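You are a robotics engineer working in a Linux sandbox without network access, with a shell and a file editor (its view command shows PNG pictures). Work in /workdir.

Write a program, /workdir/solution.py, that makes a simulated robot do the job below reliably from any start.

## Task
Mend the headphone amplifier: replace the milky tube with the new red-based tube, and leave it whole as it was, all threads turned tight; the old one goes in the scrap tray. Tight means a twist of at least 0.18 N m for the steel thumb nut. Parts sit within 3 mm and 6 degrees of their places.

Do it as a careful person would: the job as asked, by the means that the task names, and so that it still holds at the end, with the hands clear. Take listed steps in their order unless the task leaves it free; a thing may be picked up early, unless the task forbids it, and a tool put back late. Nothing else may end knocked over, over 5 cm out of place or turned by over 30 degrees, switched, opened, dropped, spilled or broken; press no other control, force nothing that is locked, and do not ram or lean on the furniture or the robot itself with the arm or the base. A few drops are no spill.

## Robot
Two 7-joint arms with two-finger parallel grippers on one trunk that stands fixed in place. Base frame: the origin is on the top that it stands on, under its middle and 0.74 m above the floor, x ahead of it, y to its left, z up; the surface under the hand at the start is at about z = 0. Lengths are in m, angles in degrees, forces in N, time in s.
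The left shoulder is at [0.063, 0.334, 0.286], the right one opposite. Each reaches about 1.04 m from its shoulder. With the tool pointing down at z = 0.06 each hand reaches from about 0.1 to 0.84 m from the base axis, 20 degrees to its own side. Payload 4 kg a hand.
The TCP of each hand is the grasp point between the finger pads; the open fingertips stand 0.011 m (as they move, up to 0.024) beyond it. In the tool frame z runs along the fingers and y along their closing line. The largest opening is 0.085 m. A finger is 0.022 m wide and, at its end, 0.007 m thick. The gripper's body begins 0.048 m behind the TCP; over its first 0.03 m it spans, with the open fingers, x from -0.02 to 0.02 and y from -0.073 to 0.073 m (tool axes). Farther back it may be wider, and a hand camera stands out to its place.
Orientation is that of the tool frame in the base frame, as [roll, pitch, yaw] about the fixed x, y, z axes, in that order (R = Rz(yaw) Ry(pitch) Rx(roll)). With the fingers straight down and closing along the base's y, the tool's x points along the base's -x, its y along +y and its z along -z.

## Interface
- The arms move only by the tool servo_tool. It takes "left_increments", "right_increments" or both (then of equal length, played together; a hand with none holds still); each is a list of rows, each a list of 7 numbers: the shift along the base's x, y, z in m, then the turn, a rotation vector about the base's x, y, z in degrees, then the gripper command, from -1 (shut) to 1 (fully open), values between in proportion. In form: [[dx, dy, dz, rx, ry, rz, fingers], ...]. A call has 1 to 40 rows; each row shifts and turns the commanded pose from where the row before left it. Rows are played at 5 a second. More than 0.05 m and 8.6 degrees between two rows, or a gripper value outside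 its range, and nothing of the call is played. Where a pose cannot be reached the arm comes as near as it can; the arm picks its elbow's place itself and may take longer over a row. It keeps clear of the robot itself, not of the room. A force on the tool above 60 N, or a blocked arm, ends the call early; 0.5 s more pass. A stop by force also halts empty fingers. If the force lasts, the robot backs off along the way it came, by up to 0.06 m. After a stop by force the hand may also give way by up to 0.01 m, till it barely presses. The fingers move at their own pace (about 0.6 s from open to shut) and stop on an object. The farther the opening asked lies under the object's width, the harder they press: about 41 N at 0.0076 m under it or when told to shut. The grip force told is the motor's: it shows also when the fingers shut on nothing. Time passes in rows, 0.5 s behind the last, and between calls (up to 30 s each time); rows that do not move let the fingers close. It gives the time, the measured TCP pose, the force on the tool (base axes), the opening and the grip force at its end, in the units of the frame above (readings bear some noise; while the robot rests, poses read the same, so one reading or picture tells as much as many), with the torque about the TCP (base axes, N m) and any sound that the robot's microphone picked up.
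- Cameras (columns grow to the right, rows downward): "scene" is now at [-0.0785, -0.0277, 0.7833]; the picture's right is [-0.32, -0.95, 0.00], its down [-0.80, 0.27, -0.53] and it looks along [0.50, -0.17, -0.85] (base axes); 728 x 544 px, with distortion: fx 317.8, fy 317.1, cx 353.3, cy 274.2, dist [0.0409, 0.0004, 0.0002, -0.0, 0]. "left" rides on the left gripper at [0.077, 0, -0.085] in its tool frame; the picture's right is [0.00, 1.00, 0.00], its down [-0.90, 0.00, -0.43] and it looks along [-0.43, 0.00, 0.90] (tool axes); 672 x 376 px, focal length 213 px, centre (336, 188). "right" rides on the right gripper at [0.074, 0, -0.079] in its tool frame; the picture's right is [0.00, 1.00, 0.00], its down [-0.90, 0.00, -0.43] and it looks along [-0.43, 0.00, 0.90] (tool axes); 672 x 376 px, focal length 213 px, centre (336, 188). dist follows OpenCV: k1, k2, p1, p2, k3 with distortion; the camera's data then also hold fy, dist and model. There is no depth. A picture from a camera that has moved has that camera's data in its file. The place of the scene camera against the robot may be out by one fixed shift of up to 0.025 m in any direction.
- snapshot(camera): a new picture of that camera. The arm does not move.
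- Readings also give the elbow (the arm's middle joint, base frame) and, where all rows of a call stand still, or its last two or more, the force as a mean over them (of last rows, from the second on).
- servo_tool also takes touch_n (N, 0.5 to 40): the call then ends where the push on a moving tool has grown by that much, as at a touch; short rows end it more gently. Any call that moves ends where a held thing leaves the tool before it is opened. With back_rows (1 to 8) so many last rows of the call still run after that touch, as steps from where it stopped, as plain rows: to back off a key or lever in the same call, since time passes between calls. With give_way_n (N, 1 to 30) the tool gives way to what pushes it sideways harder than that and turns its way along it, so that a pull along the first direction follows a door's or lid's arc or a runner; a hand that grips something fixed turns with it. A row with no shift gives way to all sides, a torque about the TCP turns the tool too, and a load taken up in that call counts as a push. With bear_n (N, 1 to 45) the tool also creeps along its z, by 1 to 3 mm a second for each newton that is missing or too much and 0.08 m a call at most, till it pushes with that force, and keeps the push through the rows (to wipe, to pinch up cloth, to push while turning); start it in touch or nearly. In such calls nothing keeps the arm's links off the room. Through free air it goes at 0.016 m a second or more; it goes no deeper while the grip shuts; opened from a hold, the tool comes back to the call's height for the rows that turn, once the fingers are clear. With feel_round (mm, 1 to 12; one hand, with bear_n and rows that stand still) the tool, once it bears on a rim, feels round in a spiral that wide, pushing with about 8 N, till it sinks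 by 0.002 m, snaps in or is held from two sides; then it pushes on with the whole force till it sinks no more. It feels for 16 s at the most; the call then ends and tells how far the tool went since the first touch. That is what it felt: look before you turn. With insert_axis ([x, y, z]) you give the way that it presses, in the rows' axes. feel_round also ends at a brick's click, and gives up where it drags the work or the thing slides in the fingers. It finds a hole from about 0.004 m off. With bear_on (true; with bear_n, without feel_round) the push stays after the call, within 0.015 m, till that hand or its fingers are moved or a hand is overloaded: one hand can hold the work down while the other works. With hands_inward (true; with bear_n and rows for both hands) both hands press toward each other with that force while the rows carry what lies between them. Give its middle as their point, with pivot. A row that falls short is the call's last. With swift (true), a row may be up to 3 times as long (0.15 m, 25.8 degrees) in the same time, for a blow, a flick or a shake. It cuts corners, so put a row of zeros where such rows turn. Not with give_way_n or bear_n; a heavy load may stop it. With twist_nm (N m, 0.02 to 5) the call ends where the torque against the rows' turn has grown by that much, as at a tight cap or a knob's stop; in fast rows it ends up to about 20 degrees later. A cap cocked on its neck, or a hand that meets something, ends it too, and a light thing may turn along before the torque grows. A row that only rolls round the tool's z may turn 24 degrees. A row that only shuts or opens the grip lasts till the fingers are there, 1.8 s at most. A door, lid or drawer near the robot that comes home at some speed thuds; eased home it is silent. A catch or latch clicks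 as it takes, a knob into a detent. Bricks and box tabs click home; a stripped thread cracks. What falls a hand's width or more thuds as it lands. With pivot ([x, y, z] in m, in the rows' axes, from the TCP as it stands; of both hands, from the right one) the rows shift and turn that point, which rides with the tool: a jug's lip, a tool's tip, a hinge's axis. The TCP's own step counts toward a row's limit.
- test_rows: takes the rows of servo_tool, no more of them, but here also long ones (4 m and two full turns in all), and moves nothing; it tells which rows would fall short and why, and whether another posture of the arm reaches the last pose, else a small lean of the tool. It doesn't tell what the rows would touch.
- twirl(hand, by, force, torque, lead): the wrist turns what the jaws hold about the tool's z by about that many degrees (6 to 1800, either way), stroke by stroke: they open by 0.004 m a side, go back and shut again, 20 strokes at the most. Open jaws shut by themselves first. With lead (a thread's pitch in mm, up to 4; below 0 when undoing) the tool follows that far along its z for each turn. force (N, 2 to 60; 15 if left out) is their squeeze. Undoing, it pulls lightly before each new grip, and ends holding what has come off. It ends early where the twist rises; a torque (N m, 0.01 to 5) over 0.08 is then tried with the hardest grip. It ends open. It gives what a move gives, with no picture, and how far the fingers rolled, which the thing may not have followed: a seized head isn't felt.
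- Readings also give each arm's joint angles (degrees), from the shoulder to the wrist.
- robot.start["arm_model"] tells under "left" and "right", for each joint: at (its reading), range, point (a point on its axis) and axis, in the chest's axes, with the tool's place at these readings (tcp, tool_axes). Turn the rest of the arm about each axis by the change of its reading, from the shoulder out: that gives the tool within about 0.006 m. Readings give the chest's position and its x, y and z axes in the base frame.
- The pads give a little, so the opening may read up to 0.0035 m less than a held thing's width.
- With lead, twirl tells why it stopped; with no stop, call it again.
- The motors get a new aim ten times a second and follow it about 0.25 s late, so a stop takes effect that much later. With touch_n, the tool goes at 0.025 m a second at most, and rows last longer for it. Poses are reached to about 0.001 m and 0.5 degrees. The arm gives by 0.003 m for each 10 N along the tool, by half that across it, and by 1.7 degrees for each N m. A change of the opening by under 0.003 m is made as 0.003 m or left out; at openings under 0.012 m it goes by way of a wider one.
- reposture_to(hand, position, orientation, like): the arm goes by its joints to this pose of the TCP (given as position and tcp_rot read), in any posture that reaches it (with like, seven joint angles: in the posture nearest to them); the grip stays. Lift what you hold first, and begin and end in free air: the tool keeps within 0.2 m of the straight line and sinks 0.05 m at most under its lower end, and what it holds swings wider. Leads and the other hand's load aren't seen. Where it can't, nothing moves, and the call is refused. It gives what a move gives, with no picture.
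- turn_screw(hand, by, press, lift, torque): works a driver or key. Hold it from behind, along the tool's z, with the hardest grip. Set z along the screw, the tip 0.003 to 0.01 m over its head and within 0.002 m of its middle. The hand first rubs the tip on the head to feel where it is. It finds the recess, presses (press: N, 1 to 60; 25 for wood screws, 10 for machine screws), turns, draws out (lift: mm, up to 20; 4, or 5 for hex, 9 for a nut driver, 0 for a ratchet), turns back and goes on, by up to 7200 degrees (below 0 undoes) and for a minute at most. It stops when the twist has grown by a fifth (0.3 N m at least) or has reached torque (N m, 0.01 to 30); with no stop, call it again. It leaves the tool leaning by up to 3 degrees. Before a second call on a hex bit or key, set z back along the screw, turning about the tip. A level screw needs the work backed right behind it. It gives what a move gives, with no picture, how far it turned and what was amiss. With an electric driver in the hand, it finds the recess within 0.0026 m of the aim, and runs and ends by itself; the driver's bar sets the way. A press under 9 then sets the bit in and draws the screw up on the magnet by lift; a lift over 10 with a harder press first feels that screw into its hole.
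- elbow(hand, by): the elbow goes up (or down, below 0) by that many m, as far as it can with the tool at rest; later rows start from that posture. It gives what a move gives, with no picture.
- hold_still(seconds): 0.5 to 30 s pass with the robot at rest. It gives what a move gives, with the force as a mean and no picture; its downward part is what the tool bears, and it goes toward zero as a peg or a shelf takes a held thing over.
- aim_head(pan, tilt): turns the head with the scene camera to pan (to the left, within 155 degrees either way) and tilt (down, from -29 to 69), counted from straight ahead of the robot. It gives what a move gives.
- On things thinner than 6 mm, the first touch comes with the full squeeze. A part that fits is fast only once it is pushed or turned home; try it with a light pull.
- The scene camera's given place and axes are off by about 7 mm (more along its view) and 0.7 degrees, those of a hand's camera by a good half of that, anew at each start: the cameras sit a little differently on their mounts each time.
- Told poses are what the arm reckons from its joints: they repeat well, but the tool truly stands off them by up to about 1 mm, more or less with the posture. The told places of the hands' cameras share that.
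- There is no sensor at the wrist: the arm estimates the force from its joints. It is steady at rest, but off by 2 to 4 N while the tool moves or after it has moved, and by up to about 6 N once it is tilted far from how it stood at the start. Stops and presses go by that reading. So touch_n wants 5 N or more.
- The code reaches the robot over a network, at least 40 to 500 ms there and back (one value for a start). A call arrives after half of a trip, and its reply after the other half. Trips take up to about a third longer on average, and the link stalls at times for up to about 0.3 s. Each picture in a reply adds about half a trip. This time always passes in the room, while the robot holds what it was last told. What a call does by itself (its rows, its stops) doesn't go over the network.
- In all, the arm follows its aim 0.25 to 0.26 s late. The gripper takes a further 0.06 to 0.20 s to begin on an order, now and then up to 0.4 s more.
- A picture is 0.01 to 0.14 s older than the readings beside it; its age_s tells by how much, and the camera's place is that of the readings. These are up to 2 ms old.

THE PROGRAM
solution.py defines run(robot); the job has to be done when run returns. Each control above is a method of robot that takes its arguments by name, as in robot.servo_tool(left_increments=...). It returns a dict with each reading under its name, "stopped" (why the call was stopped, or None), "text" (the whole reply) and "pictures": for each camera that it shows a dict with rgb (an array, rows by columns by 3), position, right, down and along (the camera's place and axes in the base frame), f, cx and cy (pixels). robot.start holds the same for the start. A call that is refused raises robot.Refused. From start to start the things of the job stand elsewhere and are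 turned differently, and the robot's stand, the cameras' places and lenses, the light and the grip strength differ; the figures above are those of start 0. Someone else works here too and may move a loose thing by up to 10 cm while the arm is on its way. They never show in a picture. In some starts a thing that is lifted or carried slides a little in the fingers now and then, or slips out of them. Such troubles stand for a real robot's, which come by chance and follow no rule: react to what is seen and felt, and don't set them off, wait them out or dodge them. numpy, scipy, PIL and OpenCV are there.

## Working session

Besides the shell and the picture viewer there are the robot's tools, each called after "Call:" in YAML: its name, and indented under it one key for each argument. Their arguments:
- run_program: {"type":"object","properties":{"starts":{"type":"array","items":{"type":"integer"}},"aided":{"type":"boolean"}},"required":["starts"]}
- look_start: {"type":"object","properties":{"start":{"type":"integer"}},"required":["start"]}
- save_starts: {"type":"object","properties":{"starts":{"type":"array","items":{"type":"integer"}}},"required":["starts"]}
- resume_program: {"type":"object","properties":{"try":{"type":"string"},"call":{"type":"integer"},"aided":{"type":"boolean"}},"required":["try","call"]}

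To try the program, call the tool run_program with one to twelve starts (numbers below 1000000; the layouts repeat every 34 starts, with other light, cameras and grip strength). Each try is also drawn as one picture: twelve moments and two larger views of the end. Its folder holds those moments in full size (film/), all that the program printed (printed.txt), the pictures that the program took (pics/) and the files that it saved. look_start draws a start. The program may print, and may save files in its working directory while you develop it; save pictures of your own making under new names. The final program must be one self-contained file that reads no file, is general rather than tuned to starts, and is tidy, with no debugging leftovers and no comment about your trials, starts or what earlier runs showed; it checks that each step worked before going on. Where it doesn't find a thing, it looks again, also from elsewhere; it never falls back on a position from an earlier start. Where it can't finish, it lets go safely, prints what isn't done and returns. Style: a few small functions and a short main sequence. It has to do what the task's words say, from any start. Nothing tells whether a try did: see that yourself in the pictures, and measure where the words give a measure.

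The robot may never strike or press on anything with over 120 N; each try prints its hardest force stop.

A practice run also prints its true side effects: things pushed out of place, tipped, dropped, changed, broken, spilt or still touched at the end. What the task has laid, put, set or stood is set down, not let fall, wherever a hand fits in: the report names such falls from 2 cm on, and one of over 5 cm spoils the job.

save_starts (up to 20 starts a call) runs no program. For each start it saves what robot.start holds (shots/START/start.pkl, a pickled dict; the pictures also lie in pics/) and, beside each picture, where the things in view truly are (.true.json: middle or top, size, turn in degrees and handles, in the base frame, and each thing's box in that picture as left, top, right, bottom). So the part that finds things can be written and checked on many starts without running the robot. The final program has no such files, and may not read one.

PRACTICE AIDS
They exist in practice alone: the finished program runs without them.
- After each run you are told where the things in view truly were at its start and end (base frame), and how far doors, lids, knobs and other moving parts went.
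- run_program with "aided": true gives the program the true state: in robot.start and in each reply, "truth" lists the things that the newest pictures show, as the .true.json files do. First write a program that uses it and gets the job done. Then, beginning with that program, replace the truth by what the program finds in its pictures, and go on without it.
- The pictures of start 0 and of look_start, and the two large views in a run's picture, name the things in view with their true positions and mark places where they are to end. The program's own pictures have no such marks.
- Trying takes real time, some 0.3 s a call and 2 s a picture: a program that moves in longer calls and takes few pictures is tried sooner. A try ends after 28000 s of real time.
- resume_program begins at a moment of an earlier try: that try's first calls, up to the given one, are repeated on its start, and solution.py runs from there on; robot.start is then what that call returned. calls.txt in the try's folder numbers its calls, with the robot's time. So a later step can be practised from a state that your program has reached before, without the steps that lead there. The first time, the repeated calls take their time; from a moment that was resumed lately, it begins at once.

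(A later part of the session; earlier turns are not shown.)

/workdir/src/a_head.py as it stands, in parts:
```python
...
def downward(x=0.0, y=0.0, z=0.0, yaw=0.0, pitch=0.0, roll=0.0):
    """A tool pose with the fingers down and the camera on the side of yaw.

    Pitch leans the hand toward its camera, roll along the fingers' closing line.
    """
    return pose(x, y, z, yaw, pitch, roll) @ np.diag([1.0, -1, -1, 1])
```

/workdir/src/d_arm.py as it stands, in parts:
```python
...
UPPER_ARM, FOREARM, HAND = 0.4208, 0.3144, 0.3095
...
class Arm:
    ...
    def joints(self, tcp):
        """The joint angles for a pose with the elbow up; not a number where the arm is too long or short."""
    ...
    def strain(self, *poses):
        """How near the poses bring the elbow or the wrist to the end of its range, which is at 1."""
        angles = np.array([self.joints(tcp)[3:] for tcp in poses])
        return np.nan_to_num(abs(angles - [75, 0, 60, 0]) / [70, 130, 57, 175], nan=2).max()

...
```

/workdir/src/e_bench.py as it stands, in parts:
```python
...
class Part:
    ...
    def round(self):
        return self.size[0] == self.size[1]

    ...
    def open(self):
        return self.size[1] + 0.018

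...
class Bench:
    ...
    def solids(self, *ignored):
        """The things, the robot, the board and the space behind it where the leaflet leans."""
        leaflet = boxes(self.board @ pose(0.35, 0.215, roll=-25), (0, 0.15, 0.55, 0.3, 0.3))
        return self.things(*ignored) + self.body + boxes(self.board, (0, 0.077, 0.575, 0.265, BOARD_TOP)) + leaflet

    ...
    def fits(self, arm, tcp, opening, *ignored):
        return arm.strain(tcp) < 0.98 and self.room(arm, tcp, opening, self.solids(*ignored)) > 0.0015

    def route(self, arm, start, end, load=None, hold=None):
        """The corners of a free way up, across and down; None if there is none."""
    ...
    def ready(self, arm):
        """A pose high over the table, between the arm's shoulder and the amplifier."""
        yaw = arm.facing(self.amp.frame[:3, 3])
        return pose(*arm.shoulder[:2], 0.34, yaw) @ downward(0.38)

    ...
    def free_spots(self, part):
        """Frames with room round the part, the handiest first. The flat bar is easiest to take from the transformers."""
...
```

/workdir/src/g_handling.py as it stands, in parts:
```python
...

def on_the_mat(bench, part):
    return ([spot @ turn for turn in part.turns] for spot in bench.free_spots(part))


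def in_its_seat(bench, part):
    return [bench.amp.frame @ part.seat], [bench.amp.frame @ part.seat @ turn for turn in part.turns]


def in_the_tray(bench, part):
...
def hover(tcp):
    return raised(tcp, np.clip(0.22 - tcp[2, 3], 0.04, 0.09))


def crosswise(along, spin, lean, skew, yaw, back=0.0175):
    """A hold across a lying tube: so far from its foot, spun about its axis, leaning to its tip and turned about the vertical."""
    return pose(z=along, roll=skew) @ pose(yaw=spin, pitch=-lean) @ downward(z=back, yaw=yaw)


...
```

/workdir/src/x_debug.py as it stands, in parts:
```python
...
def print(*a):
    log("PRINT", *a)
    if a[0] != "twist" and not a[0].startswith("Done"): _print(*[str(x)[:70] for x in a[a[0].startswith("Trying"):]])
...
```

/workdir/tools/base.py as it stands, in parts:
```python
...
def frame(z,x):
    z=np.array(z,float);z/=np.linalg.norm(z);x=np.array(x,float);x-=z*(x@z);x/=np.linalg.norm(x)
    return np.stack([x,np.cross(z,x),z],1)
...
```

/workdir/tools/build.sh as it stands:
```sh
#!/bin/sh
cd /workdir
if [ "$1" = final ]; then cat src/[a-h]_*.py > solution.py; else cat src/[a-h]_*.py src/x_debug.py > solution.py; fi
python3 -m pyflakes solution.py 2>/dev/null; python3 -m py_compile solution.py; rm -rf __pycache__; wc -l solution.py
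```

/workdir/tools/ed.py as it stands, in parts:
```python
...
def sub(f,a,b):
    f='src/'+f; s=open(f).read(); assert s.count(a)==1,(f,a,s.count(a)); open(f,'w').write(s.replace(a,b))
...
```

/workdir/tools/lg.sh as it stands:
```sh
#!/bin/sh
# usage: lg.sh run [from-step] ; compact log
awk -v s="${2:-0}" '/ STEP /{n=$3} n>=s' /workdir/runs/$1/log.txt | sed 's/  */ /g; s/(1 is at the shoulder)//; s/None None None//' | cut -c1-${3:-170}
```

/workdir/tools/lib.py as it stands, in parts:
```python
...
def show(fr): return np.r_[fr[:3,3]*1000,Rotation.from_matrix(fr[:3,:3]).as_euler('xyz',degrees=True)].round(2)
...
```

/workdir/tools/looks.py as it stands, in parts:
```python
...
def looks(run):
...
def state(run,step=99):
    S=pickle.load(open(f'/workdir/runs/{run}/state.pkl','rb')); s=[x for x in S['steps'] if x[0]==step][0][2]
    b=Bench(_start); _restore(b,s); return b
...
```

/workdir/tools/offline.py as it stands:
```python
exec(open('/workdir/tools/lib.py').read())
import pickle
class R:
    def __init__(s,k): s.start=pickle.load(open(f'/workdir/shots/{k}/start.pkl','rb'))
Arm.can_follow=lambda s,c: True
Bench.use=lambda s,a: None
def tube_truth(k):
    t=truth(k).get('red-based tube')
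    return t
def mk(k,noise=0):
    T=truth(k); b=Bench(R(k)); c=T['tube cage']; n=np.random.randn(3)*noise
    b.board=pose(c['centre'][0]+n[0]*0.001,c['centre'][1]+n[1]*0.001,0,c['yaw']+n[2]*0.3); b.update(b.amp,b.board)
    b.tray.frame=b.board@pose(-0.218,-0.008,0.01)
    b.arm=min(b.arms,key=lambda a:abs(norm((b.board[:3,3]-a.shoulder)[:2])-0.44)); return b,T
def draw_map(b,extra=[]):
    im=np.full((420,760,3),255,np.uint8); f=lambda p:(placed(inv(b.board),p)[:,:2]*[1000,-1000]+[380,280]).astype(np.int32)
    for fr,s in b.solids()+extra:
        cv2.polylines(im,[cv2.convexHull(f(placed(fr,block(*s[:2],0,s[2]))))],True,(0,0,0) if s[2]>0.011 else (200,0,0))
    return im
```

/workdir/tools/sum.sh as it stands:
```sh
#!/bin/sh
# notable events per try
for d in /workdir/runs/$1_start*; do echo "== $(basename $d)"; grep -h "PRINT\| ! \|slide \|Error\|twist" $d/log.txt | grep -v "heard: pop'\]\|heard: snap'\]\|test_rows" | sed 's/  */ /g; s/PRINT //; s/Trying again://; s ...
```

```bash
cd /workdir && tools/sum.sh 046 160 14; cat tools/moved.py; cat tools/looks.py
```

```text
== 046_start24
t0.11,0.14 t0.05,0.15 t0.06,0.14 t0.28,0.42 t0.29,0.47 t0.12,0.23 t0.07,0.13 t0.13,0.21 t0.38,0.51 t0.16,0.42 [981] Done: the new tube is in, both thumb nuts are tight and the milky tube lies in the scrap tray.

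== 046_start29
[621]  the cage is not where it was
[915] Not done: the cage could not be put in its seat

== 046_start34
[582] slide servo_tool new tube [-1. 1. -3.] tilt 0 z 0.23
t-0.06,0.04 t-0.06,0.03 t-0.05,0.04 t0.22,0.36 t0.10,0.29 t-0.03,0.11 t-0.16,-0.10 t-0.06,0.01 t-0.12,-0.03 t0.16,0.35 t0.13,0.27 [1085] Done: the new tube is in, both thumb nuts are tight and the milky tube lies in the scrap tray.

== 046_start35
[245] slide servo_tool new tube [-1. -1. -6.] tilt 1 z 0.136
[399] slide elbow left thumb nut [-1. 0. -3.] tilt 1 z 0.202
[403] slide servo_tool left thumb nut [-1. 1. -7.] tilt 0 z 0.203
[757] slide servo_tool new tube [-2. 2. -2.] tilt 0 z 0.21
t0.08,0.17 t0.10,0.16 t0.29,0.47 t0.28,0.43 t0.13,0.23 t0.10,0.19 [1271] slide servo_tool right thumb nut [-3. -1. 1.] tilt 0 z 0.157
t0.27,0.41 [1297] slide servo_tool right thumb nut [-4. 0. 1.] tilt 0 z 0.158
t0.37,0.47 [1310] Done: the new tube is in, both thumb nuts are tight and the milky tube lies in the scrap tray.

== 046_start36
t0.09,0.14 t0.09,0.14 t0.36,0.51 t0.30,0.45 t0.15,0.23 t0.08,0.14 t0.40,0.58 t0.29,0.42 [1023] Done: the new tube is in, both thumb nuts are tight and the milky tube lies in the scrap tray.

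== 046_start37
t-0.10,-0.01 t-0.17,-0.07 t-0.18,-0.04 t0.08,0.21 [790] slide servo_tool left thumb nut [3. 1. 1.] tilt 0 z 0.157
t-0.01,0.13 t-0.08,0.03 t-0.18,-0.10 t-0.16,0.02 t-0.09,0.02 t-0.08,0.06 t0.01,0.21 t0.06,0.19 [976] Done: the new tube is in, both thumb nuts are tight and the milky tube lies in the scrap tray.

== 046_start38
[650]  the cage is not where it was
t-0.15,-0.10 t-0.08,-0.02 t0.18,0.30 t0.15,0.27 t-0.06,0.07 t-0.03,0.04 t0.14,0.32 t0.20,0.34 [1011] Done: the new tube is in, both thumb nuts are tight and the milky tube lies in the scrap tray.

== 046_start39
[667] ! servo_tool ['the left tool went since the first touch: [0.0014, 0.0008, -0.0007]'] [0.1821, -0.101, 0.1316] [-3.1, 1.2, 11.2] 0.038
t-0.05,0.03 t-0.05,0.03 t0.18,0.35 t0.15,0.28 t-0.03,0.05 t-0.06,0.01 t0.19,0.42 t0.19,0.24 [1058] Done: the new tube is in, both thumb nuts are tight and the milky tube lies in the scrap tray.

== 046_start40
[50]  there is no way to move the new tube
[50]  there is no way to move the new tube
[50]  there is no way to move the new tube
[205] slide servo_tool new tube [1. 3. 1.] tilt 90 z 0.049
[214] slide servo_tool new tube [-3. 1. 0.] tilt 89 z 0.24
[663] slide servo_tool new tube [ 2. -0. -4.] tilt 0 z 0.07
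[678] slide servo_tool new tube [ 1. -2. -3.] tilt 0 z 0.111
[683] slide servo_tool new tube [ 1. -1. -3.] tilt 0 z 0.118
[690] slide servo_tool new tube [ 1. -1. -3.] tilt 0 z 0.117
[695] slide servo_tool new tube [ 0. -1. -3.] tilt 0 z 0.117
[810] slide servo_tool left thumb nut [ 1. 0. -3.] tilt 1 z 0.202
[815] slide servo_tool left thumb nut [-1. -2. -3.] tilt 0 z 0.175
t-0.06,0.02 t-0.01,0.07 t0.14,0.40 t0.15,0.25 t-0.03,0.04 t-0.02,0.05 t0.25,0.41 t0.15,0.28 [1107] Done: the new tube is in, both thumb nuts are tight and the milky tube lies in the scrap tray.

== 046_start41
t0.05,0.12 t0.01,0.07 t0.25,0.36 t0.27,0.35 t-0.00,0.06 t0.02,0.09 t0.24,0.36 t0.24,0.39 [1055] Done: the new tube is in, both thumb nuts are tight and the milky tube lies in the scrap tray.

== 046_start8
[666] slide servo_tool left thumb nut [-2. 3. 1.] tilt 0 z 0.203
t0.01,0.06 t0.05,0.12 t0.21,0.38 t0.14,0.28 t-0.01,0.07 t-0.07,-0.03 t0.14,0.24 t0.15,0.30 [961] Done: the new tube is in, both thumb nuts are tight and the milky tube lies in the scrap tray.

== 046_start9
[59]  there is no way to move the new tube
[874] slide servo_tool left thumb nut [ -1. 10. -109.] tilt 0 z 0.127
[874] ! servo_tool ['stopped in row 5 (left hand): the held thing left the tool'] [0.2987, 0.0693, 0.147] [1.1, 0.0, -0.4] 0.0165
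[874]  the left thumb nut slipped out of the fingers
t0.09,0.16 t0.03,0.10 t0.27,0.41 t0.28,0.43 t0.12,0.15 t0.09,0.18 t0.22,0.38 t0.24,0.40 [1272] Done: the new tube is in, both thumb nuts are tight and the milky tube lies in the scrap tray.

exec(open('/workdir/tools/looks.py').read())
import os,random
from multiprocessing import Pool
STEP={11:'new',12:'shield',13:'bar',14:'cage',15:0,17:1}
def first(b,part,goals):
    for a,g,*how in choices(b,part,goals):
        f=plan(b,a,part,g,*how)
        if f: return a,g,f
    return None,None,None
def one(job):
    run,step,seed=job; rng=np.random.default_rng(seed)
    try: b=state(run,step)
    except IndexError: return None
    for a in b.arms: a.can_follow=lambda c:True
    b.use=lambda arm:None
    p=b.nuts[STEP[step]] if step>14 else getattr(b,STEP[step])
    for _ in range(200):
        a=rng.uniform(0,6.28); r=rng.uniform(0.04,0.1)
        f=moved(p.frame,(r*np.cos(a),r*np.sin(a),0),(0,0,rng.uniform(-15,15))); f[2,3]=BOARD_TOP
        if (abs(p.balls(inv(b.board)@f)[:,:2]-[0,0.077])<[0.29,0.135]).all() and gap(p.balls(raised(f,0.001)),b.things(p)+[(b.tray.frame,b.tray.size)])>0.005: break
    else: return None
    p.frame=f; g0=gap(p.balls(raised(f,0.001)),b.things(p)); a,g,r=first(b,p,in_its_seat)
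    return p.name.split()[-1],run,seed,'FAIL' if r is None else g.__name__+('' if a is b.arm else '_H'),show(inv(b.board)@f).round().tolist(),round(g0*1000)
if __name__=='__main__':
    runs=sorted(os.path.basename(d) for d in glob.glob('/workdir/runs/04[03]_*'))
    steps=[int(x) for x in sys.argv[2:]] or STEP
    jobs=[(r,s,hash((i,s,k))%100000) for i,r in enumerate(runs) for s in steps for k in range(int(sys.argv[1]))]
    import collections; C=collections.Counter()
    with Pool(os.cpu_count()) as P:
        for r in P.imap_unordered(one,jobs):
            if r:
                C[r[0],r[3]]+=1
                if r[3]=='FAIL' and C[r[0],r[3]]<8: print(r)
    print(sorted(C.items()))
exec(open('/workdir/tools/offline.py').read())
import warnings; warnings.simplefilter('ignore')
_src=open('/workdir/src/x_debug.py').read()
exec(_src[_src.index('def _restore'):_src.index('class _Proxy')]); exec(_src[_src.index('_NAMES ='):_src.index('def _sh(')])
class Look: pass
_start=R(0)
def looks(run):
    d=f'/workdir/runs/{run}'; S=pickle.load(open(d+'/state.pkl','rb'))
    files=[f for f in sorted(glob.glob(d+'/pics/*.png'),key=lambda f:int(f.split('/')[-1].split('_')[0])) if not f.split('/')[-1].startswith('000_')]
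    snaps=[l.split()[0] for l in open(d+'/calls.txt') if 'snapshot' in l]
    byn={int(f.split('/')[-1].split('_')[0]):f for f in files}
    out=[]
    for i,(l,f) in enumerate(zip(S['looks'],files)):
        L=Look(); L.n=i+1; L.run=run; L.f=f; L.__dict__.update(l); out.append(L)
    if len(files)!=len(S['looks']): print('!!',run,len(files),len(S['looks']))
    return out
def setup(L):
    b=Bench(_start); _restore(b,L.state); d=loadpic(L.f)
    if L.camera=='scene': v=View(d); arm=None
    else:
        arm=b.arms[L.camera=='right']; v=View(d,arm.mount)
        for c in fingers(arm.reading('grip_width')): v.hidden|=v.hull(placed(arm.tcp,c))
    v.raw=d['rgb']; return b,arm,v
def tr(L,name,near=None):
    ts=[t for t in L.truth if t['name']==_NAMES.get(name,name) and 'centre' in t]
    if not ts: return None
    return min(ts,key=lambda t:norm(t['centre']-near)) if near is not None else ts[0]
def label(im,t):
    cv2.putText(im,t,(3,14),0,0.5,(0,255,255),1); return im
def grid(ims,cols,out='/tmp/o.png'):
    ims=list(ims)+[0*ims[0]]*(-len(ims)%cols); cv2.imwrite(out,np.vstack([np.hstack(ims[i:i+cols]) for i in range(0,len(ims),cols)]))
def state(run,step=99):
    S=pickle.load(open(f'/workdir/runs/{run}/state.pkl','rb')); s=[x for x in S['steps'] if x[0]==step][0][2]
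    b=Bench(_start); _restore(b,s); return b
def why(b,arm,tcp,opening=0.05,*ign):
    balls=hand_balls(opening); balls[:,:3]=placed(tcp,balls[:,:3]); j=arm.joints(tcp)
    return f"{show(inv(b.board)@tcp).round()} gap {gap(balls,b.solids(*ign))*1000:.1f} low {(balls[:,2]-balls[:,3]).min()*1000:.0f} q {j.round()}"
```

```bash
cd /workdir && cat tools/ed.py && python3 - <<'E'
exec(open('tools/ed.py').read())
sub('src/g_handling.py','''def on_the_mat(bench, part):
    return ([spot @ turn for turn in part.turns] for spot in bench.free_spots(part))
''','''def on_the_mat(bench, part):
    """Upright frames on free spots from which the working arm can take the part again."""
    for spot in bench.free_spots(part):
        frames = [spot @ turn for turn in part.turns]
        if any(bench.arm.strain(tcp, hover(tcp)) < 0.9 and bench.fits(bench.arm, tcp, part.open + 0.004, part)
               for tcp in frames @ downward(z=part.grip)):
            yield frames
''')
E
tools/build.sh; tools/lg.sh 046_start40 2 | head -60; nproc
```

```text
import os; os.chdir('/workdir')
def sub(f,a,b):
    f='src/'+f; s=open(f).read(); assert s.count(a)==1,(f,a,s.count(a)); open(f,'w').write(s.replace(a,b))
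def between(f,a,b,new):
    f='src/'+f; s=open(f).read(); assert s.count(a)==1,(f,a,s.count(a)); i=s.index(a); j=s.index(b,i+1) if b else len(s); open(f,'w').write(s[:i]+new+s[j:])
1345 solution.py
[44] STEP 2 find_new_tube
[44] #7 tube 0.55 137.0 -31.2 24.5 / 180 89 180 err [-1. -0.8 -0.2] tilt 92
[50] #8 tube 0.53 137.1 -31.1 24.5 / 179 89 -180 err [-0.4 -1. -0.2] tilt 92
[50] #8 tube 0.57 137.6 -32.3 24.6 / -179 89 -175 err [ 0.6 -1.4 -0.2] tilt 92
[50] #8 tube 0.20 160.7 -38.6 10.0 / 0 0 90 err [-8.5 10.9 21.5] tilt 92
[50] STEP 3 transfer new tube
[50] plan left new tube on_the_mat 0.85 plain None 
[50] plan right new tube on_the_mat 0.85 plain None 
[50] ! test_rows ['left hand would fall short: row 3, 4, 5 (row 3: the arm would meet the other arm; short by 0.025 m and 43.0 degrees; another posture of the arm reaches
[50] ! test_rows ['left hand would fall short: row 3, 4 (row 3: the arm would meet the other arm; short by 0.025 m and 43.0 degrees; no clear posture reaches the last pos
[50] ! test_rows ['left hand would fall short: row 3, 4, 5 (row 3: the arm would meet the other arm; short by 0.025 m and 43.0 degrees; another posture of the arm reaches
[50] ! test_rows ['left hand would fall short: row 3, 4 (row 3: the arm would meet the other arm; short by 0.025 m and 43.0 degrees; no clear posture reaches the last pos
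[50] plan left new tube laid_on_the_mat 0.97 roomy None cpu 40.2
[50] plan right new tube laid_on_the_mat 0.97 roomy None cpu 7.2
[50] plan left new tube on_the_mat 0.97 plain None 
[50] plan right new tube on_the_mat 0.97 plain None 
[50] PRINT Trying again: there is no way to move the new tube
[50] #9 tube 0.56 137.4 -32.0 24.6 / -180 89 -176 err [ 0.6 -1.2 -0.2] tilt 92
[50] #9 tube 0.55 137.4 -32.0 24.6 / -179 89 -175 err [ 0.7 -1.2 -0.2] tilt 92
[50] #9 tube 0.20 161.1 -38.9 10.0 / 0 0 90 err [-8.8 10.5 21.5] tilt 92
[50] #10 tube 0.60 137.6 -32.3 24.5 / 180 89 -176 err [ 0.6 -1.3 -0.2] tilt 92
[50] #10 tube 0.61 137.6 -32.5 24.6 / -180 89 -175 err [ 0.7 -1.3 -0.2] tilt 92
[50] #10 tube 0.20 160.6 -38.8 10.0 / 0 0 90 err [-8.6 11.1 21.5] tilt 92
[50] plan left new tube on_the_mat 0.85 plain None 
[50] plan right new tube on_the_mat 0.85 plain None 
[50] ! test_rows ['left hand would fall short: row 3, 4, 5 (row 3: the arm would meet the other arm; short by 0.025 m and 42.0 degrees; another posture of the arm reaches
[50] ! test_rows ['left hand would fall short: row 3, 4 (row 3: the arm would meet the other arm; short by 0.025 m and 42.0 degrees; no clear posture reaches the last pos
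[50] ! test_rows ['left hand would fall short: row 3, 4, 5 (row 3: the arm would meet the other arm; short by 0.025 m and 42.0 degrees; another posture of the arm reaches
[50] ! test_rows ['left hand would fall short: row 3, 4 (row 3: the arm would meet the other arm; short by 0.025 m and 42.0 degrees; no clear posture reaches the last pos
[50] ! test_rows ['left hand would fall short: row 7 (row 7: the arm would meet the other arm; short by 0.02 m and 24.0 degrees; another posture of the arm reaches the la
[50] ! test_rows ['left hand would fall short: row 7, 8 (row 7: the arm would meet the other arm; short by 0.022 m and 26.0 degrees; another posture of the arm reaches th
[50] plan left new tube laid_on_the_mat 0.97 roomy None cpu 17.5
[50] plan right new tube laid_on_the_mat 0.97 roomy None cpu 11.2
[50] plan left new tube on_the_mat 0.97 plain None 
[50] plan right new tube on_the_mat 0.97 plain None 
[50] PRINT Trying again: there is no way to move the new tube
[50] #11 tube 0.57 137.6 -32.4 24.5 / -179 89 -175 err [ 0.4 -1.4 -0.2] tilt 92
[50] #11 tube 0.55 137.6 -32.2 24.6 / -179 89 -175 err [ 0.5 -1.4 -0.2] tilt 92
[50] #12 tube 0.59 137.5 -32.4 24.6 / 180 89 -176 err [ 0.6 -1.3 -0.2] tilt 92
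[50] #12 tube 0.58 137.5 -32.3 24.6 / -180 89 -175 err [ 0.7 -1.2 -0.2] tilt 92
[50] plan left new tube on_the_mat 0.85 plain None 
[50] plan right new tube on_the_mat 0.85 plain None 
[50] ! test_rows ['left hand would fall short: row 3, 4, 5 (row 3: the arm would meet the other arm; short by 0.025 m and 42.0 degrees; another posture of the arm reaches
[50] ! test_rows ['left hand would fall short: row 3, 4 (row 3: the arm would meet the other arm; short by 0.025 m and 42.0 degrees; no clear posture reaches the last pos
[50] ! test_rows ['left hand would fall short: row 3, 4, 5 (row 3: the arm would meet the other arm; short by 0.025 m and 42.0 degrees; another posture of the arm reaches
[50] ! test_rows ['left hand would fall short: row 3, 4 (row 3: the arm would meet the other arm; short by 0.025 m and 42.0 degrees; no clear posture reaches the last pos
[50] ! test_rows ['left hand would fall short: row 7 (row 7: the arm would meet the other arm; short by 0.019 m and 23.0 degrees; another posture of the arm reaches the l
[50] plan left new tube laid_on_the_mat 0.97 roomy None cpu 41.9
[50] plan right new tube laid_on_the_mat 0.97 roomy None cpu 9.6
[50] plan left new tube on_the_mat 0.97 plain None 
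[50] plan right new tube on_the_mat 0.97 plain None 
[50] PRINT Trying again: there is no way to move the new tube
[50] #13 tube 0.56 137.4 -32.1 24.6 / -180 89 -175 err [ 0.8 -1.2 -0.2] tilt 92
[50] #13 tube 0.54 137.4 -31.9 24.6 / -180 89 -175 err [ 1.1 -1.2 -0.2] tilt 92
[50] #13 tube 0.21 160.7 -38.4 10.0 / 0 0 90 err [-8.2 10.9 21.5] tilt 92
[50] #14 tube 0.57 137.4 -32.1 24.6 / -180 89 -176 err [ 0.6 -1.2 -0.2] tilt 92
[50] #14 tube 0.57 137.5 -32.2 24.6 / -179 89 -175 err [ 0.6 -1.3 -0.2] tilt 92
[50] plan left new tube on_the_mat 0.85 plain None 
[50] plan right new tube on_the_mat 0.85 plain None 
[50] ! test_rows ['left hand would fall short: row 3, 4, 5 (row 3: the arm would meet the other arm; short by 0.025 m and 43.0 degrees; another posture of the arm reaches
2Traceback (most recent call last):
  File "<stdin>", line 2, in <module>
  File "<string>", line 3, in sub
FileNotFoundError: [Errno 2] No such file or directory: 'src/src/g_handling.py'
```

```bash
cd /workdir && python3 - <<'E'
exec(open('tools/ed.py').read())
sub('g_handling.py','''def on_the_mat(bench, part):
    return ([spot @ turn for turn in part.turns] for spot in bench.free_spots(part))
''','''def on_the_mat(bench, part):
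    """Upright frames on free spots from which the working arm can take the part again."""
    for spot in bench.free_spots(part):
        frames = [spot @ turn for turn in part.turns]
        if any(bench.arm.strain(tcp, hover(tcp)) < 0.9 and bench.fits(bench.arm, tcp, part.open + 0.004, part)
               for tcp in frames @ downward(z=part.grip)):
            yield frames
''')
E
tools/build.sh; tools/lg.sh 046_start40 2 220| sed -n 60,100p | cut -c1-260; echo; tools/lg.sh 046_start9 2 220 | head -40 | cut -c1-260; cat src/x_debug.py
```

```text
1350 solution.py
[50] ! test_rows ['left hand would fall short: row 3, 4, 5 (row 3: the arm would meet the other arm; short by 0.025 m and 43.0 degrees; another posture of the arm reaches the last'] 
[50] ! test_rows ['left hand would fall short: row 3, 4 (row 3: the arm would meet the other arm; short by 0.025 m and 43.0 degrees; no clear posture reaches the last pose from he'] 
[50] ! test_rows ['left hand would fall short: row 3, 4, 5 (row 3: the arm would meet the other arm; short by 0.025 m and 43.0 degrees; another posture of the arm reaches the last'] 
[50] ! test_rows ['left hand would fall short: row 3, 4 (row 3: the arm would meet the other arm; short by 0.025 m and 43.0 degrees; no clear posture reaches the last pose from he'] 
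[50] plan left new tube laid_on_the_mat 0.97 roomy -190.8 125.7 24.0 / -105 90 0 hold -16.5 -3.7 15.7 / -18 74 -6 cpu 12.2
[193] #15 tube 0.56 136.4 -31.7 24.6 / -179 89 -176 err [ 0.3 -0.2 -0.1] tilt 92
[193] #15 tube 0.56 136.5 -30.5 24.5 / -180 89 180 err [-0.4 -0.4 -0.2] tilt 92
[203] took 0.0288 34.9 q [ 74. 50. -24. 91. 54. 40. 133.] F [-0.9 -0.2 1.3]
[205] slide servo_tool new tube [1. 3. 1.] tilt 90 z 0.049
[214] slide servo_tool new tube [-3. 1. 0.] tilt 89 z 0.24
[222] push True from -190.8 125.1 113.5 / 77 90 -178 to -191.1 126.6 24.6 / -117 90 -12 F [-0.5 0.6 1.6]
[222] let go new tube -191.1 126.6 24.6 / -117 90 -12 F [-0.5 0.6 1.6] w 0.0288
[224] #16 tube 0.62 -189.5 124.6 24.6 / 179 89 -75 err [ 0.8 -1.1 -0.1] tilt 92
[224] #16 tube 0.61 -187.3 125.2 24.5 / -178 89 -65 err [ 0.1 0.5 -0.3] tilt 92
[230] #17 tube 0.55 -189.7 125.0 24.5 / 178 89 -74 err [ 0.9 0. -0.2] tilt 92
[230] #17 tube 0.55 -189.1 125.0 24.6 / -179 89 -70 err [ 0.6 0.3 -0.1] tilt 92
[230] plan left new tube on_the_mat 0.85 plain -215.0 175.0 10.0 / 0 0 180 hold -16.7 -2.9 56.6 / 180 58 -170 
[237] #18 tube 0.57 -188.5 125.4 24.5 / 180 89 -71 err [ 1. -0.3 -0.2] tilt 92
[237] #18 tube 0.56 -188.9 125.4 24.6 / 177 89 -75 err [ 1.2 -0.5 -0.1] tilt 92
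[242] took 0.026 32.7 q [ 27. 52. 5. 90. -20. 71. 148.] F [-1.8 -1. 1.3]
[255] push True from -214.3 174.0 99.5 / 0 0 180 to -215.8 175.3 10.6 / -0 -0 180 F [-2.6 0.3 0.7]
[255] let go new tube -215.8 175.3 10.6 / -0 -0 180 F [-2.6 0.3 0.7] w 0.026
[258] #19 tube 0.48 -213.7 175.3 10.0 / 0 0 90 err [ 0.3 -1.6 -0.5]
[258] plan left cage on_the_mat 0 plain 115.0 160.0 10.0 / 0 0 0 hold 0.0 0.0 86.0 / 180 0 0 
[258] STEP 4 transfer left thumb nut
[258] plan left left thumb nut on_the_mat 0.85 plain -170.0 115.0 10.0 / 0 0 0 hold 0.0 0.0 26.0 / 180 0 60 
[264] #20 standing amplifier sup 0.86 0.2 -0.3 0.0 / 0 0 -0 err [-0.2 -0.5 -0.5] yaw -0.0 
[267] #21 standing amplifier sup 0.85 0.2 -0.3 0.0 / 0 0 -0 err [-0.2 -0.6 -0.5] yaw -0.0 
[272] took 0.026 32.5 q [ 95. 20. 32. 111. -13. 52. -27.] F [-1.2 1.8 1.3]
[361] free? False 0.1828 [ -0.6 -0.2 -11.5]
[372] free? True 0.1886 [-1.3 0.7 -0.1]
[386] push True from -170.5 115.1 100.4 / -0 -0 -0 to -169.8 115.4 10.3 / -0 0 -0 F [-0.8 0.8 1.6]
[386] let go left thumb nut -169.5 115.2 10.3 / -0 0 -0 F [-0.8 0.8 1.6] w 0.0251
[389] #22 standing left thumb nut sup 0.84 -168.8 116.2 10.0 / 0 0 -0 err [ 0.3 0.4 -0.5] 
[389] STEP 5 transfer right thumb nut
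[389] plan left right thumb nut on_the_mat 0.85 plain -110.0 175.0 10.0 / 0 0 0 hold 0.0 0.0 26.0 / 180 0 90 cpu 1.4
[395] #23 standing amplifier sup 0.87 0.6 -1.4 0.0 / 0 0 0 err [-0.3 -0.7 -0.5] yaw 0.4 
[396] #24 standing amplifier sup 0.86 0.6 -1.1 0.0 / 0 0 0 err [-0. -0.8 -0.5] yaw 0.5 
[401] took 0.026 32.8 q [100. 38. 40. 84. -25. 67. -56.] F [-0.7 2.3 1.4]
[488] free? False 0.1833 [ 0.7 -0.9 -10.2]
[501] free? False 0.183 [-3.3 0.4 -8.7]

[52] STEP 2 find_new_tube
[52] #7 tube 0.55 127.8 -31.1 31.6 / -179 75 120 err [-0. -1.8 1.5] tilt 108
[52] #7 tube 0.21 147.0 -61.4 0.0 / 0 0 90 err [-0.4 -4.2 14.5] tilt 108
[59] #8 tube 0.56 127.7 -30.9 31.2 / -179 75 119 err [ 0. -1.4 1. ] tilt 108
[59] #8 tube 0.57 127.5 -30.6 31.2 / -179 75 120 err [ 0.4 -1.3 1. ] tilt 108
[59] #8 tube 0.22 141.7 -60.1 0.0 / 0 0 90 err [ 0.9 1.2 14.5] tilt 108
[59] STEP 3 transfer new tube
[59] plan left new tube on_the_mat 0.85 plain None 
[59] plan right new tube on_the_mat 0.85 plain None 
[59] ! test_rows ['left hand would fall short: row 2, 3, 4 (row 2: the arm would meet the other arm; short by 0.003 m and 1.0 degrees; another posture of the arm reaches the last '] 
[59] ! test_rows ['left hand would fall short: row 2, 3 (row 2: the arm would meet the other arm; short by 0.003 m and 1.0 degrees; another posture of the arm reaches the last pos'] 
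[59] plan left new tube laid_on_the_mat 0.97 roomy None cpu 18.7
[59] plan right new tube laid_on_the_mat 0.97 roomy None cpu 11.1
[59] plan left new tube on_the_mat 0.97 plain None 
[59] plan right new tube on_the_mat 0.97 plain None 
[59] PRINT Trying again: there is no way to move the new tube
[59] #9 tube 0.56 127.7 -31.0 31.0 / -180 75 119 err [-0.1 -1.3 0.9] tilt 108
[59] #9 tube 0.55 127.6 -31.1 31.0 / -179 75 120 err [ 0. -1.6 0.9] tilt 108
[59] #9 tube 0.21 141.1 -60.0 0.0 / 0 0 90 err [ 1. 1.8 14.5] tilt 108
[59] #10 tube 0.59 127.8 -30.8 31.1 / -180 75 119 err [ 0. -1.2 1. ] tilt 108
[59] #10 tube 0.58 127.5 -30.8 31.3 / -180 75 120 err [ 0.4 -1.6 1.2] tilt 108
[59] #10 tube 0.24 141.9 -60.1 0.0 / 0 0 90 err [ 0.9 0.9 14.5] tilt 108
[59] plan left new tube on_the_mat 0.85 plain None 
[59] plan right new tube on_the_mat 0.85 plain None 
[59] plan left new tube laid_on_the_mat 0.97 roomy -174.9 134.9 24.0 / -135 90 0 hold -16.4 0.9 27.5 / 40 63 40 cpu 9.9
[109] #11 tube 0.53 128.8 -30.4 31.1 / -178 75 118 err [-0.1 -1.2 1. ] tilt 108
[109] #11 tube 0.55 128.2 -30.6 31.2 / -178 75 120 err [ 0.1 -1.4 1.1] tilt 108
[121] took 0.0287 36.3 q [ 88. 53. 16. 76. -23. 56. -76.] F [-1.6 1. 0.3]
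[140] push True from -174.7 134.5 114.0 / 116 90 -109 to -174.5 134.2 24.0 / 18 90 153 F [0. 1. 1.9]
[140] let go new tube -174.5 134.2 24.0 / 18 90 153 F [0. 1. 1.9] w 0.0284
[143] #12 tube 0.36 -178.3 133.4 24.5 / 180 89 -45 err [-2.1 4. -0.2] tilt 92
[143] #12 tube 0.60 -181.8 130.4 24.5 / 179 89 -60 err [ 0.1 0.9 -0.2] tilt 92
[151] #13 tube 0.67 -182.2 129.9 24.6 / -179 89 -58 err [-0.2 1. -0.2] tilt 92
[151] #13 tube 0.67 -182.5 129.9 24.6 / 180 89 -60 err [ 0. 0.9 -0.1] tilt 92
[151] plan left new tube on_the_mat 0.85 plain -215.0 175.0 10.0 / 0 0 -90 hold -16.7 -2.9 56.6 / 180 58 -170 cpu 1.8
[160] #14 tube 0.57 -181.8 130.6 24.5 / 180 89 -60 err [ 0.7 0.2 -0.2] tilt 92
[160] #14 tube 0.56 -182.1 130.4 24.6 / 176 89 -65 err [ 1. -0.2 -0.1] tilt 92
[160] #14 tube 0.20 -195.2 138.8 10.0 / 0 0 90 err [-21.7 -4.2 21.5] tilt 92
[168] took 0.0261 31.0 q [ 15. 51. -9. 95. -15. 64. 135.] F [-1.7 -0.4 0.6]
[184] push True from -214.5 175.5 99.5 / -0 -0 -90 to -215.5 175.0 9.8 / -0 -0 -90 F [-2.6 1.1 1.4]


# ================================================================ development hooks
import time as _time, traceback as _tb, pickle as _pickle, warnings as _w, copy as _copy, os as _os
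_w.simplefilter("ignore")
np.set_printoptions(precision=4, suppress=True, linewidth=200)
_LOG = open("log.txt", "w")
_S = {"n": 0, "t": 0, "truth": [], "bench": None, "pic": 0, "looks": [], "steps": [], "step": 0, "depth": 0}
_RESUME = None
_STOP = 99
def log(*a):
    _print(f"[{_S['t']:.0f}]", *a, file=_LOG, flush=True)
_STD = ('time_s', 'left_', 'right_', 'chest', 'head pan', 'left joints', 'right joints', 'truth', 'every row')
def _state(b):
    if b is None: return None
    things = [b.amp] + b.parts
    return dict(board=b.board, cage_spot=b.cage_spot, clutter=list(b.clutter), arm=b.arm and b.arm.side, busy=b.busy and b.busy.side,
                parts={p.name: (p.frame, p.seated) for p in things},
                arms={a.side: dict(mount=a.mount, opening=a.opening, load=a.load and a.load.name, hold=a.hold,
                                   reply={k: v for k, v in a.reply.items() if k.startswith(("left_", "right_"))}) for a in b.arms})
def _restore(b, s):
    by = {p.name: p for p in [b.amp] + b.parts}; arms = {a.side: a for a in b.arms}
    b.board, b.cage_spot, b.arm, b.busy = s["board"], s["cage_spot"], arms.get(s["arm"]), arms.get(s["busy"])
    b.clutter = s.get("clutter", [])
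    for n, (f, seated) in s["parts"].items(): by[n].frame, by[n].seated = f, seated
    for side, d in s["arms"].items():
        a = arms[side]; a.mount, a.opening, a.load, a.hold, a.reply = d["mount"], d["opening"], by.get(d["load"]), d["hold"], d["reply"]
class _Proxy:
    def __init__(s, r): s._r = r; s.start = r.start; s.Refused = r.Refused
    def __getattr__(s, name):
        def call(**k):
            r = getattr(s._r, name)(**k); _S["n"] += 1; _S["t"] = r.get("time_s", _S["t"])
            if name == "snapshot":
                _S["truth"] = r.get("truth", []); _S["pic"] += 1
                _S["looks"].append(dict(camera=k["camera"], t=_S["t"], truth=_S["truth"], state=_state(_S["bench"]), where=[f.name for f in _tb.extract_stack() if f.name not in ("g", "call", "look")][-3:]))
            b = _S["bench"]; arm = b and b.busy
            if arm and arm.load and arm.hold is not None and f"{arm.side}_position" in r:
                c = placed(pose(*r[f"{arm.side}_position"], *r[f"{arm.side}_tcp_rot"][::-1]) @ inv(arm.hold), np.array([0, 0, arm.load.size[2] / 2]))
                ts = [t for t in r.get("truth", []) if t["name"] == _NAMES[arm.load.name] and "centre" in t]
                if ts:
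                    t = min(ts, key=lambda t: norm(t["centre"] - c)); d = (t["centre"] - c) * 1000
                    if norm(d - _S.get("d", 0)) > 3 and _S.get("dn", 0) < 400:
                        _S["d"], _S["dn"] = d, _S.get("dn", 0) + 1; log("   slide", name, arm.load.name, d.round(), "tilt", t["tilt"], "z", round(c[2], 3))
            else: _S["d"] = 0
            extra = [l[:160] for l in r["text"].split("\n") if not l.startswith(_STD) and name != "snapshot" and "asked" not in l]
            if extra and (name, extra[0][:70]) != _S.get("said") and name != "elbow":
                _S["said"] = name, extra[0][:70]
                h = "left" if "left_increments" in k or k.get("hand") == "left" else "right"
                log("   !", name, extra, r.get(h + "_position"), r.get(h + "_ft_force"), r.get(h + "_grip_width"))
            return r
        return call
_NAMES = {"amplifier": "headphone amplifier", "scrap tray": "scrap tray", "cage": "tube cage", "retainer bar": "retainer bar", "shield": "tube shield",
          "milky tube": "milky tube", "new tube": "red-based tube", "left thumb nut": "steel thumb nut", "right thumb nut": "steel thumb nut"}
def _sh(f): return None if f is None else " ".join(f"{v:.1f}" for v in f[:3, 3] * 1000) + " / " + " ".join(f"{v:.0f}" for v in Rotation.from_matrix(f[:3, :3]).as_euler("xyz", degrees=True))
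def _loc(f): return None if f is None else _sh(inv(_S["bench"].board) @ f)
def _err(part, frame):
    c = placed(frame, np.array([0, 0.032, 0.0845] if part.name == "amplifier" else [0, 0, part.size[2] / 2]))
    ts = [t for t in _S["truth"] if t["name"] == _NAMES[part.name] and "centre" in t]
    if not ts: return ""
    t = min(ts, key=lambda t: norm(t["centre"] - c))
    return f"err {((c - t['centre']) * 1000).round(1)}" + ("" if part.round else f" yaw {wrapped(heading(frame[:3, 0]) - t['yaw']):.1f}") + (f" tilt {t['tilt']}" if t["tilt"] else "")
def _wrap(name, before=None, after=None):
    if name not in globals(): return
    f = globals()[name]
    def g(*a, **k):
        if _RESUME and _S["step"] < _RESUME[0]: return None
        if before: before(*a, **k)
        t = _time.process_time(); r = f(*a, **k)
        if after: after(r, _time.process_time() - t, *a, **k)
        return r
    globals()[name] = g
def _cpu(dt): return f"cpu {dt:.1f}" if dt > 1 else ""
def _fit_after(r, dt, views, shapes, frame, *a, **k):
    b = _S["bench"]
    if len(views) > 1: log("survey", len(views), _sh(r[0]), _sh(r[1]), round(r[2], 2))
_wrap("fit", after=_fit_after)
_wrap("check_hold", after=lambda r, dt, arm, *a, **k: log(f"     #{_S['pic']} held", arm.load.name, "d", _sh(inv(arm.hold)), _err(arm.load, arm.carried), "w", arm.reading("grip_width")))
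_wrap("standing", after=lambda r, dt, b, v, part, *a: log(f"     #{_S['pic']} standing", part.name, f"sup {r[1]:.2f}", _loc(r[0]), _err(part, r[0]), _cpu(dt)))
_wrap("refit_tube", after=lambda r, dt, b, v, t, f: r[1] > 0.2 and log(f"     #{_S['pic']} tube", f"{r[1]:.2f}", _loc(r[0]), _err(t, r[0])))
_wrap("plan", after=lambda r, dt, b, arm, part, goals, most=0, holds=plain_holds: log("  plan", arm.side, part.name, goals.__name__, most, holds.__name__[:5], None if r is None else _loc(r[0]) + " hold " + _sh(r[1]), _cpu(dt)))
_wrap("take", after=lambda r, dt, b, arm, part, hold: log("  took", arm.reading("grip_width"), arm.reading("finger_force"), "q", arm.reading("joint angles").round(), "F", arm.reading("ft_force")))
_wrap("let_go", before=lambda b, arm, frame: log("  let go", arm.load.name, _loc(arm.tcp @ inv(arm.hold)), "F", arm.reading("ft_force"), "w", arm.reading("grip_width")))
_wrap("twists", after=lambda r, dt, arm: log("   twist", f"mean {np.mean(r):.2f} top {np.mean(r[-2:]):.2f}"))
_wrap("comes_free", after=lambda r, dt, arm: log("   free?", r, round(arm.tcp[2, 3], 4), arm.reading("ft_force")))
_move = Arm.move
def _logged_move(arm, target, step=0.04, **k):
    start = arm.tcp; r = _move(arm, target, step, **k)
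    if k and arm.load: log("   push", r, "from", _sh(inv(_S["bench"].amp.frame) @ start @ inv(arm.hold)), "to", _sh(inv(_S["bench"].amp.frame) @ arm.tcp @ inv(arm.hold)), "F", arm.reading("ft_force"))
    return r
Arm.move = _logged_move
def _step(name):
    if name not in globals(): return
    f = globals()[name]
    def g(bench, *a, **k):
        if _S["depth"]: return f(bench, *a, **k)
        _S["step"] += 1
        if _S["step"] > _STOP: raise Trouble("practice stop")
        if _RESUME:
            if _S["step"] < _RESUME[0]: return []
            if _S["step"] == _RESUME[0]: _restore(bench, _pickle.loads(_RESUME[1]))
        _S["steps"].append((_S["step"], _S["t"], _state(bench), _S["n"]))
        log("STEP", _S["step"], name, *[p.name for p in a if isinstance(p, Part)]); _S["depth"] = 1
        try: return f(bench, *a, **k)
        finally: _S["depth"] = 0
    globals()[name] = g
for _n in ("survey", "find_new_tube", "stand_up", "tighten", "find", "transfer", "inspect"): _step(_n)
_print = print
def print(*a):
    log("PRINT", *a)
    if a[0] != "twist" and not a[0].startswith("Done"): _print(*[str(x)[:70] for x in a[a[0].startswith("Trying"):]])
_Bench = Bench
def Bench(robot):
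    _S["bench"] = _Bench(robot); return _S["bench"]
_run = run
def run(robot):
    try:
        _run(_Proxy(robot))
    except Exception:
        log(_tb.format_exc()); _print(_tb.format_exc()[-200:])
    _S["steps"].append((99, _S["t"], _state(_S["bench"])))
    _pickle.dump({k: _S[k] for k in ("looks", "steps")}, open("state.pkl", "wb"))
    _print("end", _S["step"], "cpu", round(_time.process_time()))
```

```bash
cd /workdir && cat > /tmp/t1.py <<'E'
exec(open('/workdir/tools/looks.py').read())
import time
for run in ('046_start40','046_start9'):
    b=state(run,3); part=b.new; arm=b.arm; solids=b.solids(part)
    print(run,show(part.frame).round(), show(b.amp.frame).round())
    def room(hold):
        return min(b.room(arm, part.frame @ hold, part.open, solids), 0.1 * (0.98 - arm.strain(hover(part.frame @ hold))), 0.004)
    def cost(values, yaw):
        return abs(values[0] - 0.04) / 10 + abs(values[3]) / 8000 - 2 * room(crosswise(*values, yaw))
    for yaw in (0,180):
        for lean in ((40,140),(40,140),(40,70),(70,110),(110,140)):
            t=time.time()
            best = differential_evolution(cost, [(0.02, 0.053), (-32, 32), lean, (-20, 20)], (yaw,), maxiter=30, popsize=10, polish=False)
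            h=crosswise(*best.x,yaw); tcp=part.frame@h
            w=tcp[:3,3]-HAND*tcp[:3,2]
            rt=b.route(arm,b.ready(arm),tcp) if room(h)>0.001 else None
            print(yaw,lean,best.x.round(3),'room',round(room(h)*1000,1),'wrist',w.round(3),'q',arm.joints(tcp).round(),'route',rt and [c[:3,3].round(2).tolist() for c in rt],round(time.time()-t,1))
E
python3 /tmp/t1.py; grep -n "test_rows" runs/046_start40/calls.txt | head -3; grep -m3 "test_rows" runs/046_start40/log.txt
```

```text
046_start40 [ 151. -238.   25. -179.   89.   95.] [ 183. -100.    0.    0.    0.  -90.]
0 (40, 140) [ 0.04  -8.818 99.603  0.061] room 4.0 wrist [ 0.2   -0.226  0.343] q [ 76.  52.   0.  78. -14.  44.  19.] route [[0.16, -0.04, 0.34], [0.16, -0.27, 0.22], [0.16, -0.27, 0.04]] 3.2
0 (40, 140) [ 0.04  -9.849 98.799 -0.109] room 4.0 wrist [ 0.206 -0.23   0.343] q [ 75.  53.   0.  76. -15.  46.  19.] route [[0.16, -0.04, 0.34], [0.16, -0.28, 0.22], [0.16, -0.28, 0.04]] 3.0
0 (40, 70) [  0.04  -13.75   69.641 -18.851] room 0.0 wrist [ 0.266 -0.359  0.32 ] q [ 73.  77.   0.  23. -15.  99.  -4.] route None 1.0
0 (70, 110) [ 0.04  -9.532 99.284  0.021] room 4.0 wrist [ 0.204 -0.228  0.343] q [ 76.  52.   0.  77. -15.  45.  19.] route [[0.16, -0.04, 0.34], [0.16, -0.28, 0.22], [0.16, -0.28, 0.04]] 1.3
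0 (110, 140) [  0.04    7.618 124.845 -16.145] room -1.7 wrist [ 0.055 -0.121  0.293] q [  91.   47.    0.  106.   99.   18. -113.] route None 1.5
180 (40, 140) [  0.021  11.114 106.237  -5.692] room 2.5 wrist [ 0.077 -0.186  0.334] q [ 88.  47.   0.  92.  26.  30. 152.] route [[0.16, -0.04, 0.34], [0.15, -0.25, 0.22], [0.15, -0.25, 0.04]] 1.8
180 (40, 140) [  0.022  11.221 106.927  -5.292] room 2.3 wrist [ 0.077 -0.183  0.333] q [ 88.  47.   0.  92.  28.  29. 151.] route [[0.16, -0.04, 0.34], [0.15, -0.26, 0.22], [0.15, -0.26, 0.04]] 1.9
180 (40, 70) [  0.038 -13.13   69.95  -19.319] room -0.7 wrist [ 0.263 -0.357  0.321] q [ 73.  76.   0.  26. -15.  98. 175.] route None 0.9
180 (70, 110) [  0.049 -16.17   88.186  19.997] room 1.4 wrist [ 0.24  -0.328  0.337] q [  75.   67.    0.   44.  -13.   81. -146.] route [[0.16, -0.04, 0.34], [0.16, -0.29, 0.22], [0.16, -0.29, 0.04]] 1.5
180 (110, 140) [  0.028  11.231 110.275  -5.425] room 1.6 wrist [ 0.075 -0.17   0.327] q [ 88.  47.   0.  95.  34.  24. 144.] route [[0.16, -0.04, 0.34], [0.15, -0.26, 0.22], [0.15, -0.26, 0.04]] 1.4
046_start9 [ 152. -228.   31. -179.   75.   30.] [ 183. -100.    0.    0.    0.  -90.]
0 (40, 140) [ 0.041 25.713 98.967 -1.65 ] room 3.9 wrist [ 0.024 -0.139  0.315] q [ 94.  46.   0. 102.  54.  23.  11.] route [[0.16, -0.04, 0.34], [0.11, -0.24, 0.22], [0.11, -0.24, 0.04]] 1.4
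0 (40, 140) [ 0.041 25.71  98.757 -1.247] room 4.0 wrist [ 0.024 -0.139  0.315] q [ 94.  46.   0. 102.  54.  23.  12.] route [[0.16, -0.04, 0.34], [0.11, -0.24, 0.22], [0.11, -0.24, 0.04]] 1.4
0 (40, 70) [ 0.022 32.    69.996 19.899] room -3.0 wrist [-0.06  -0.128  0.265] q [105.  52.   0. 101.  75.  43.   0.] route None 1.4
0 (70, 110) [ 0.041 25.744 98.943 -1.673] room 4.0 wrist [ 0.024 -0.139  0.314] q [ 94.  46.   0. 102.  55.  23.  11.] route [[0.16, -0.04, 0.34], [0.11, -0.24, 0.22], [0.11, -0.24, 0.04]] 1.4
0 (110, 140) [  0.042 -31.653 137.338   0.144] room -1.8 wrist [ 0.334 -0.261  0.264] q [ 65.  69.   0.  56. -36.  81.  83.] route None 1.4
180 (40, 140) [  0.038  -5.117 117.724  11.789] room 1.3 wrist [ 0.205 -0.264  0.337] q [ 76.  57.   0.  68. -15.  63. -88.] route [[0.16, -0.04, 0.34], [0.13, -0.25, 0.22], [0.13, -0.25, 0.04]] 1.5
180 (40, 140) [  0.034   3.57  110.099  17.524] room 2.9 wrist [ 0.159 -0.244  0.348] q [ 80.  53.   0.  75.  -8.  53. -87.] route [[0.16, -0.04, 0.34], [0.13, -0.24, 0.22], [0.13, -0.24, 0.04]] 1.5
180 (40, 70) [ 0.02  31.878 65.852 19.759] room -4.3 wrist [-0.077 -0.135  0.253] q [ 106.   54.    0.   99.   73.   48. -180.] route None 1.5
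180 (70, 110) [  0.034   4.519 109.268  18.116] room 2.9 wrist [ 0.153 -0.241  0.348] q [ 81.  52.   0.  76.  -7.  52. -87.] route [[0.16, -0.04, 0.34], [0.13, -0.24, 0.22], [0.13, -0.24, 0.04]] 1.5
180 (110, 140) [  0.036  -6.325 117.522  10.865] room 1.3 wrist [ 0.207 -0.267  0.337] q [ 76.  57.   0.  67. -15.  64. -90.] route [[0.16, -0.04, 0.34], [0.13, -0.25, 0.22], [0.13, -0.25, 0.04]] 1.5
8:8 28.2 s test_rows
11:11 30.4 s test_rows
14:14 34.0 s test_rows
[50]    ! test_rows ['left hand would fall short: row 3, 4, 5 (row 3: the arm would meet the other arm; short by 0.025 m and 43.0 degrees; another posture of the arm reaches the last'] None None None
[50]    ! test_rows ['left hand would fall short: row 3, 4 (row 3: the arm would meet the other arm; short by 0.025 m and 43.0 degrees; no clear posture reaches the last pose from he'] None None None
[50]    ! test_rows ['left hand would fall short: row 3, 4, 5 (row 3: the arm would meet the other arm; short by 0.025 m and 43.0 degrees; another posture of the arm reaches the last'] None None None
```

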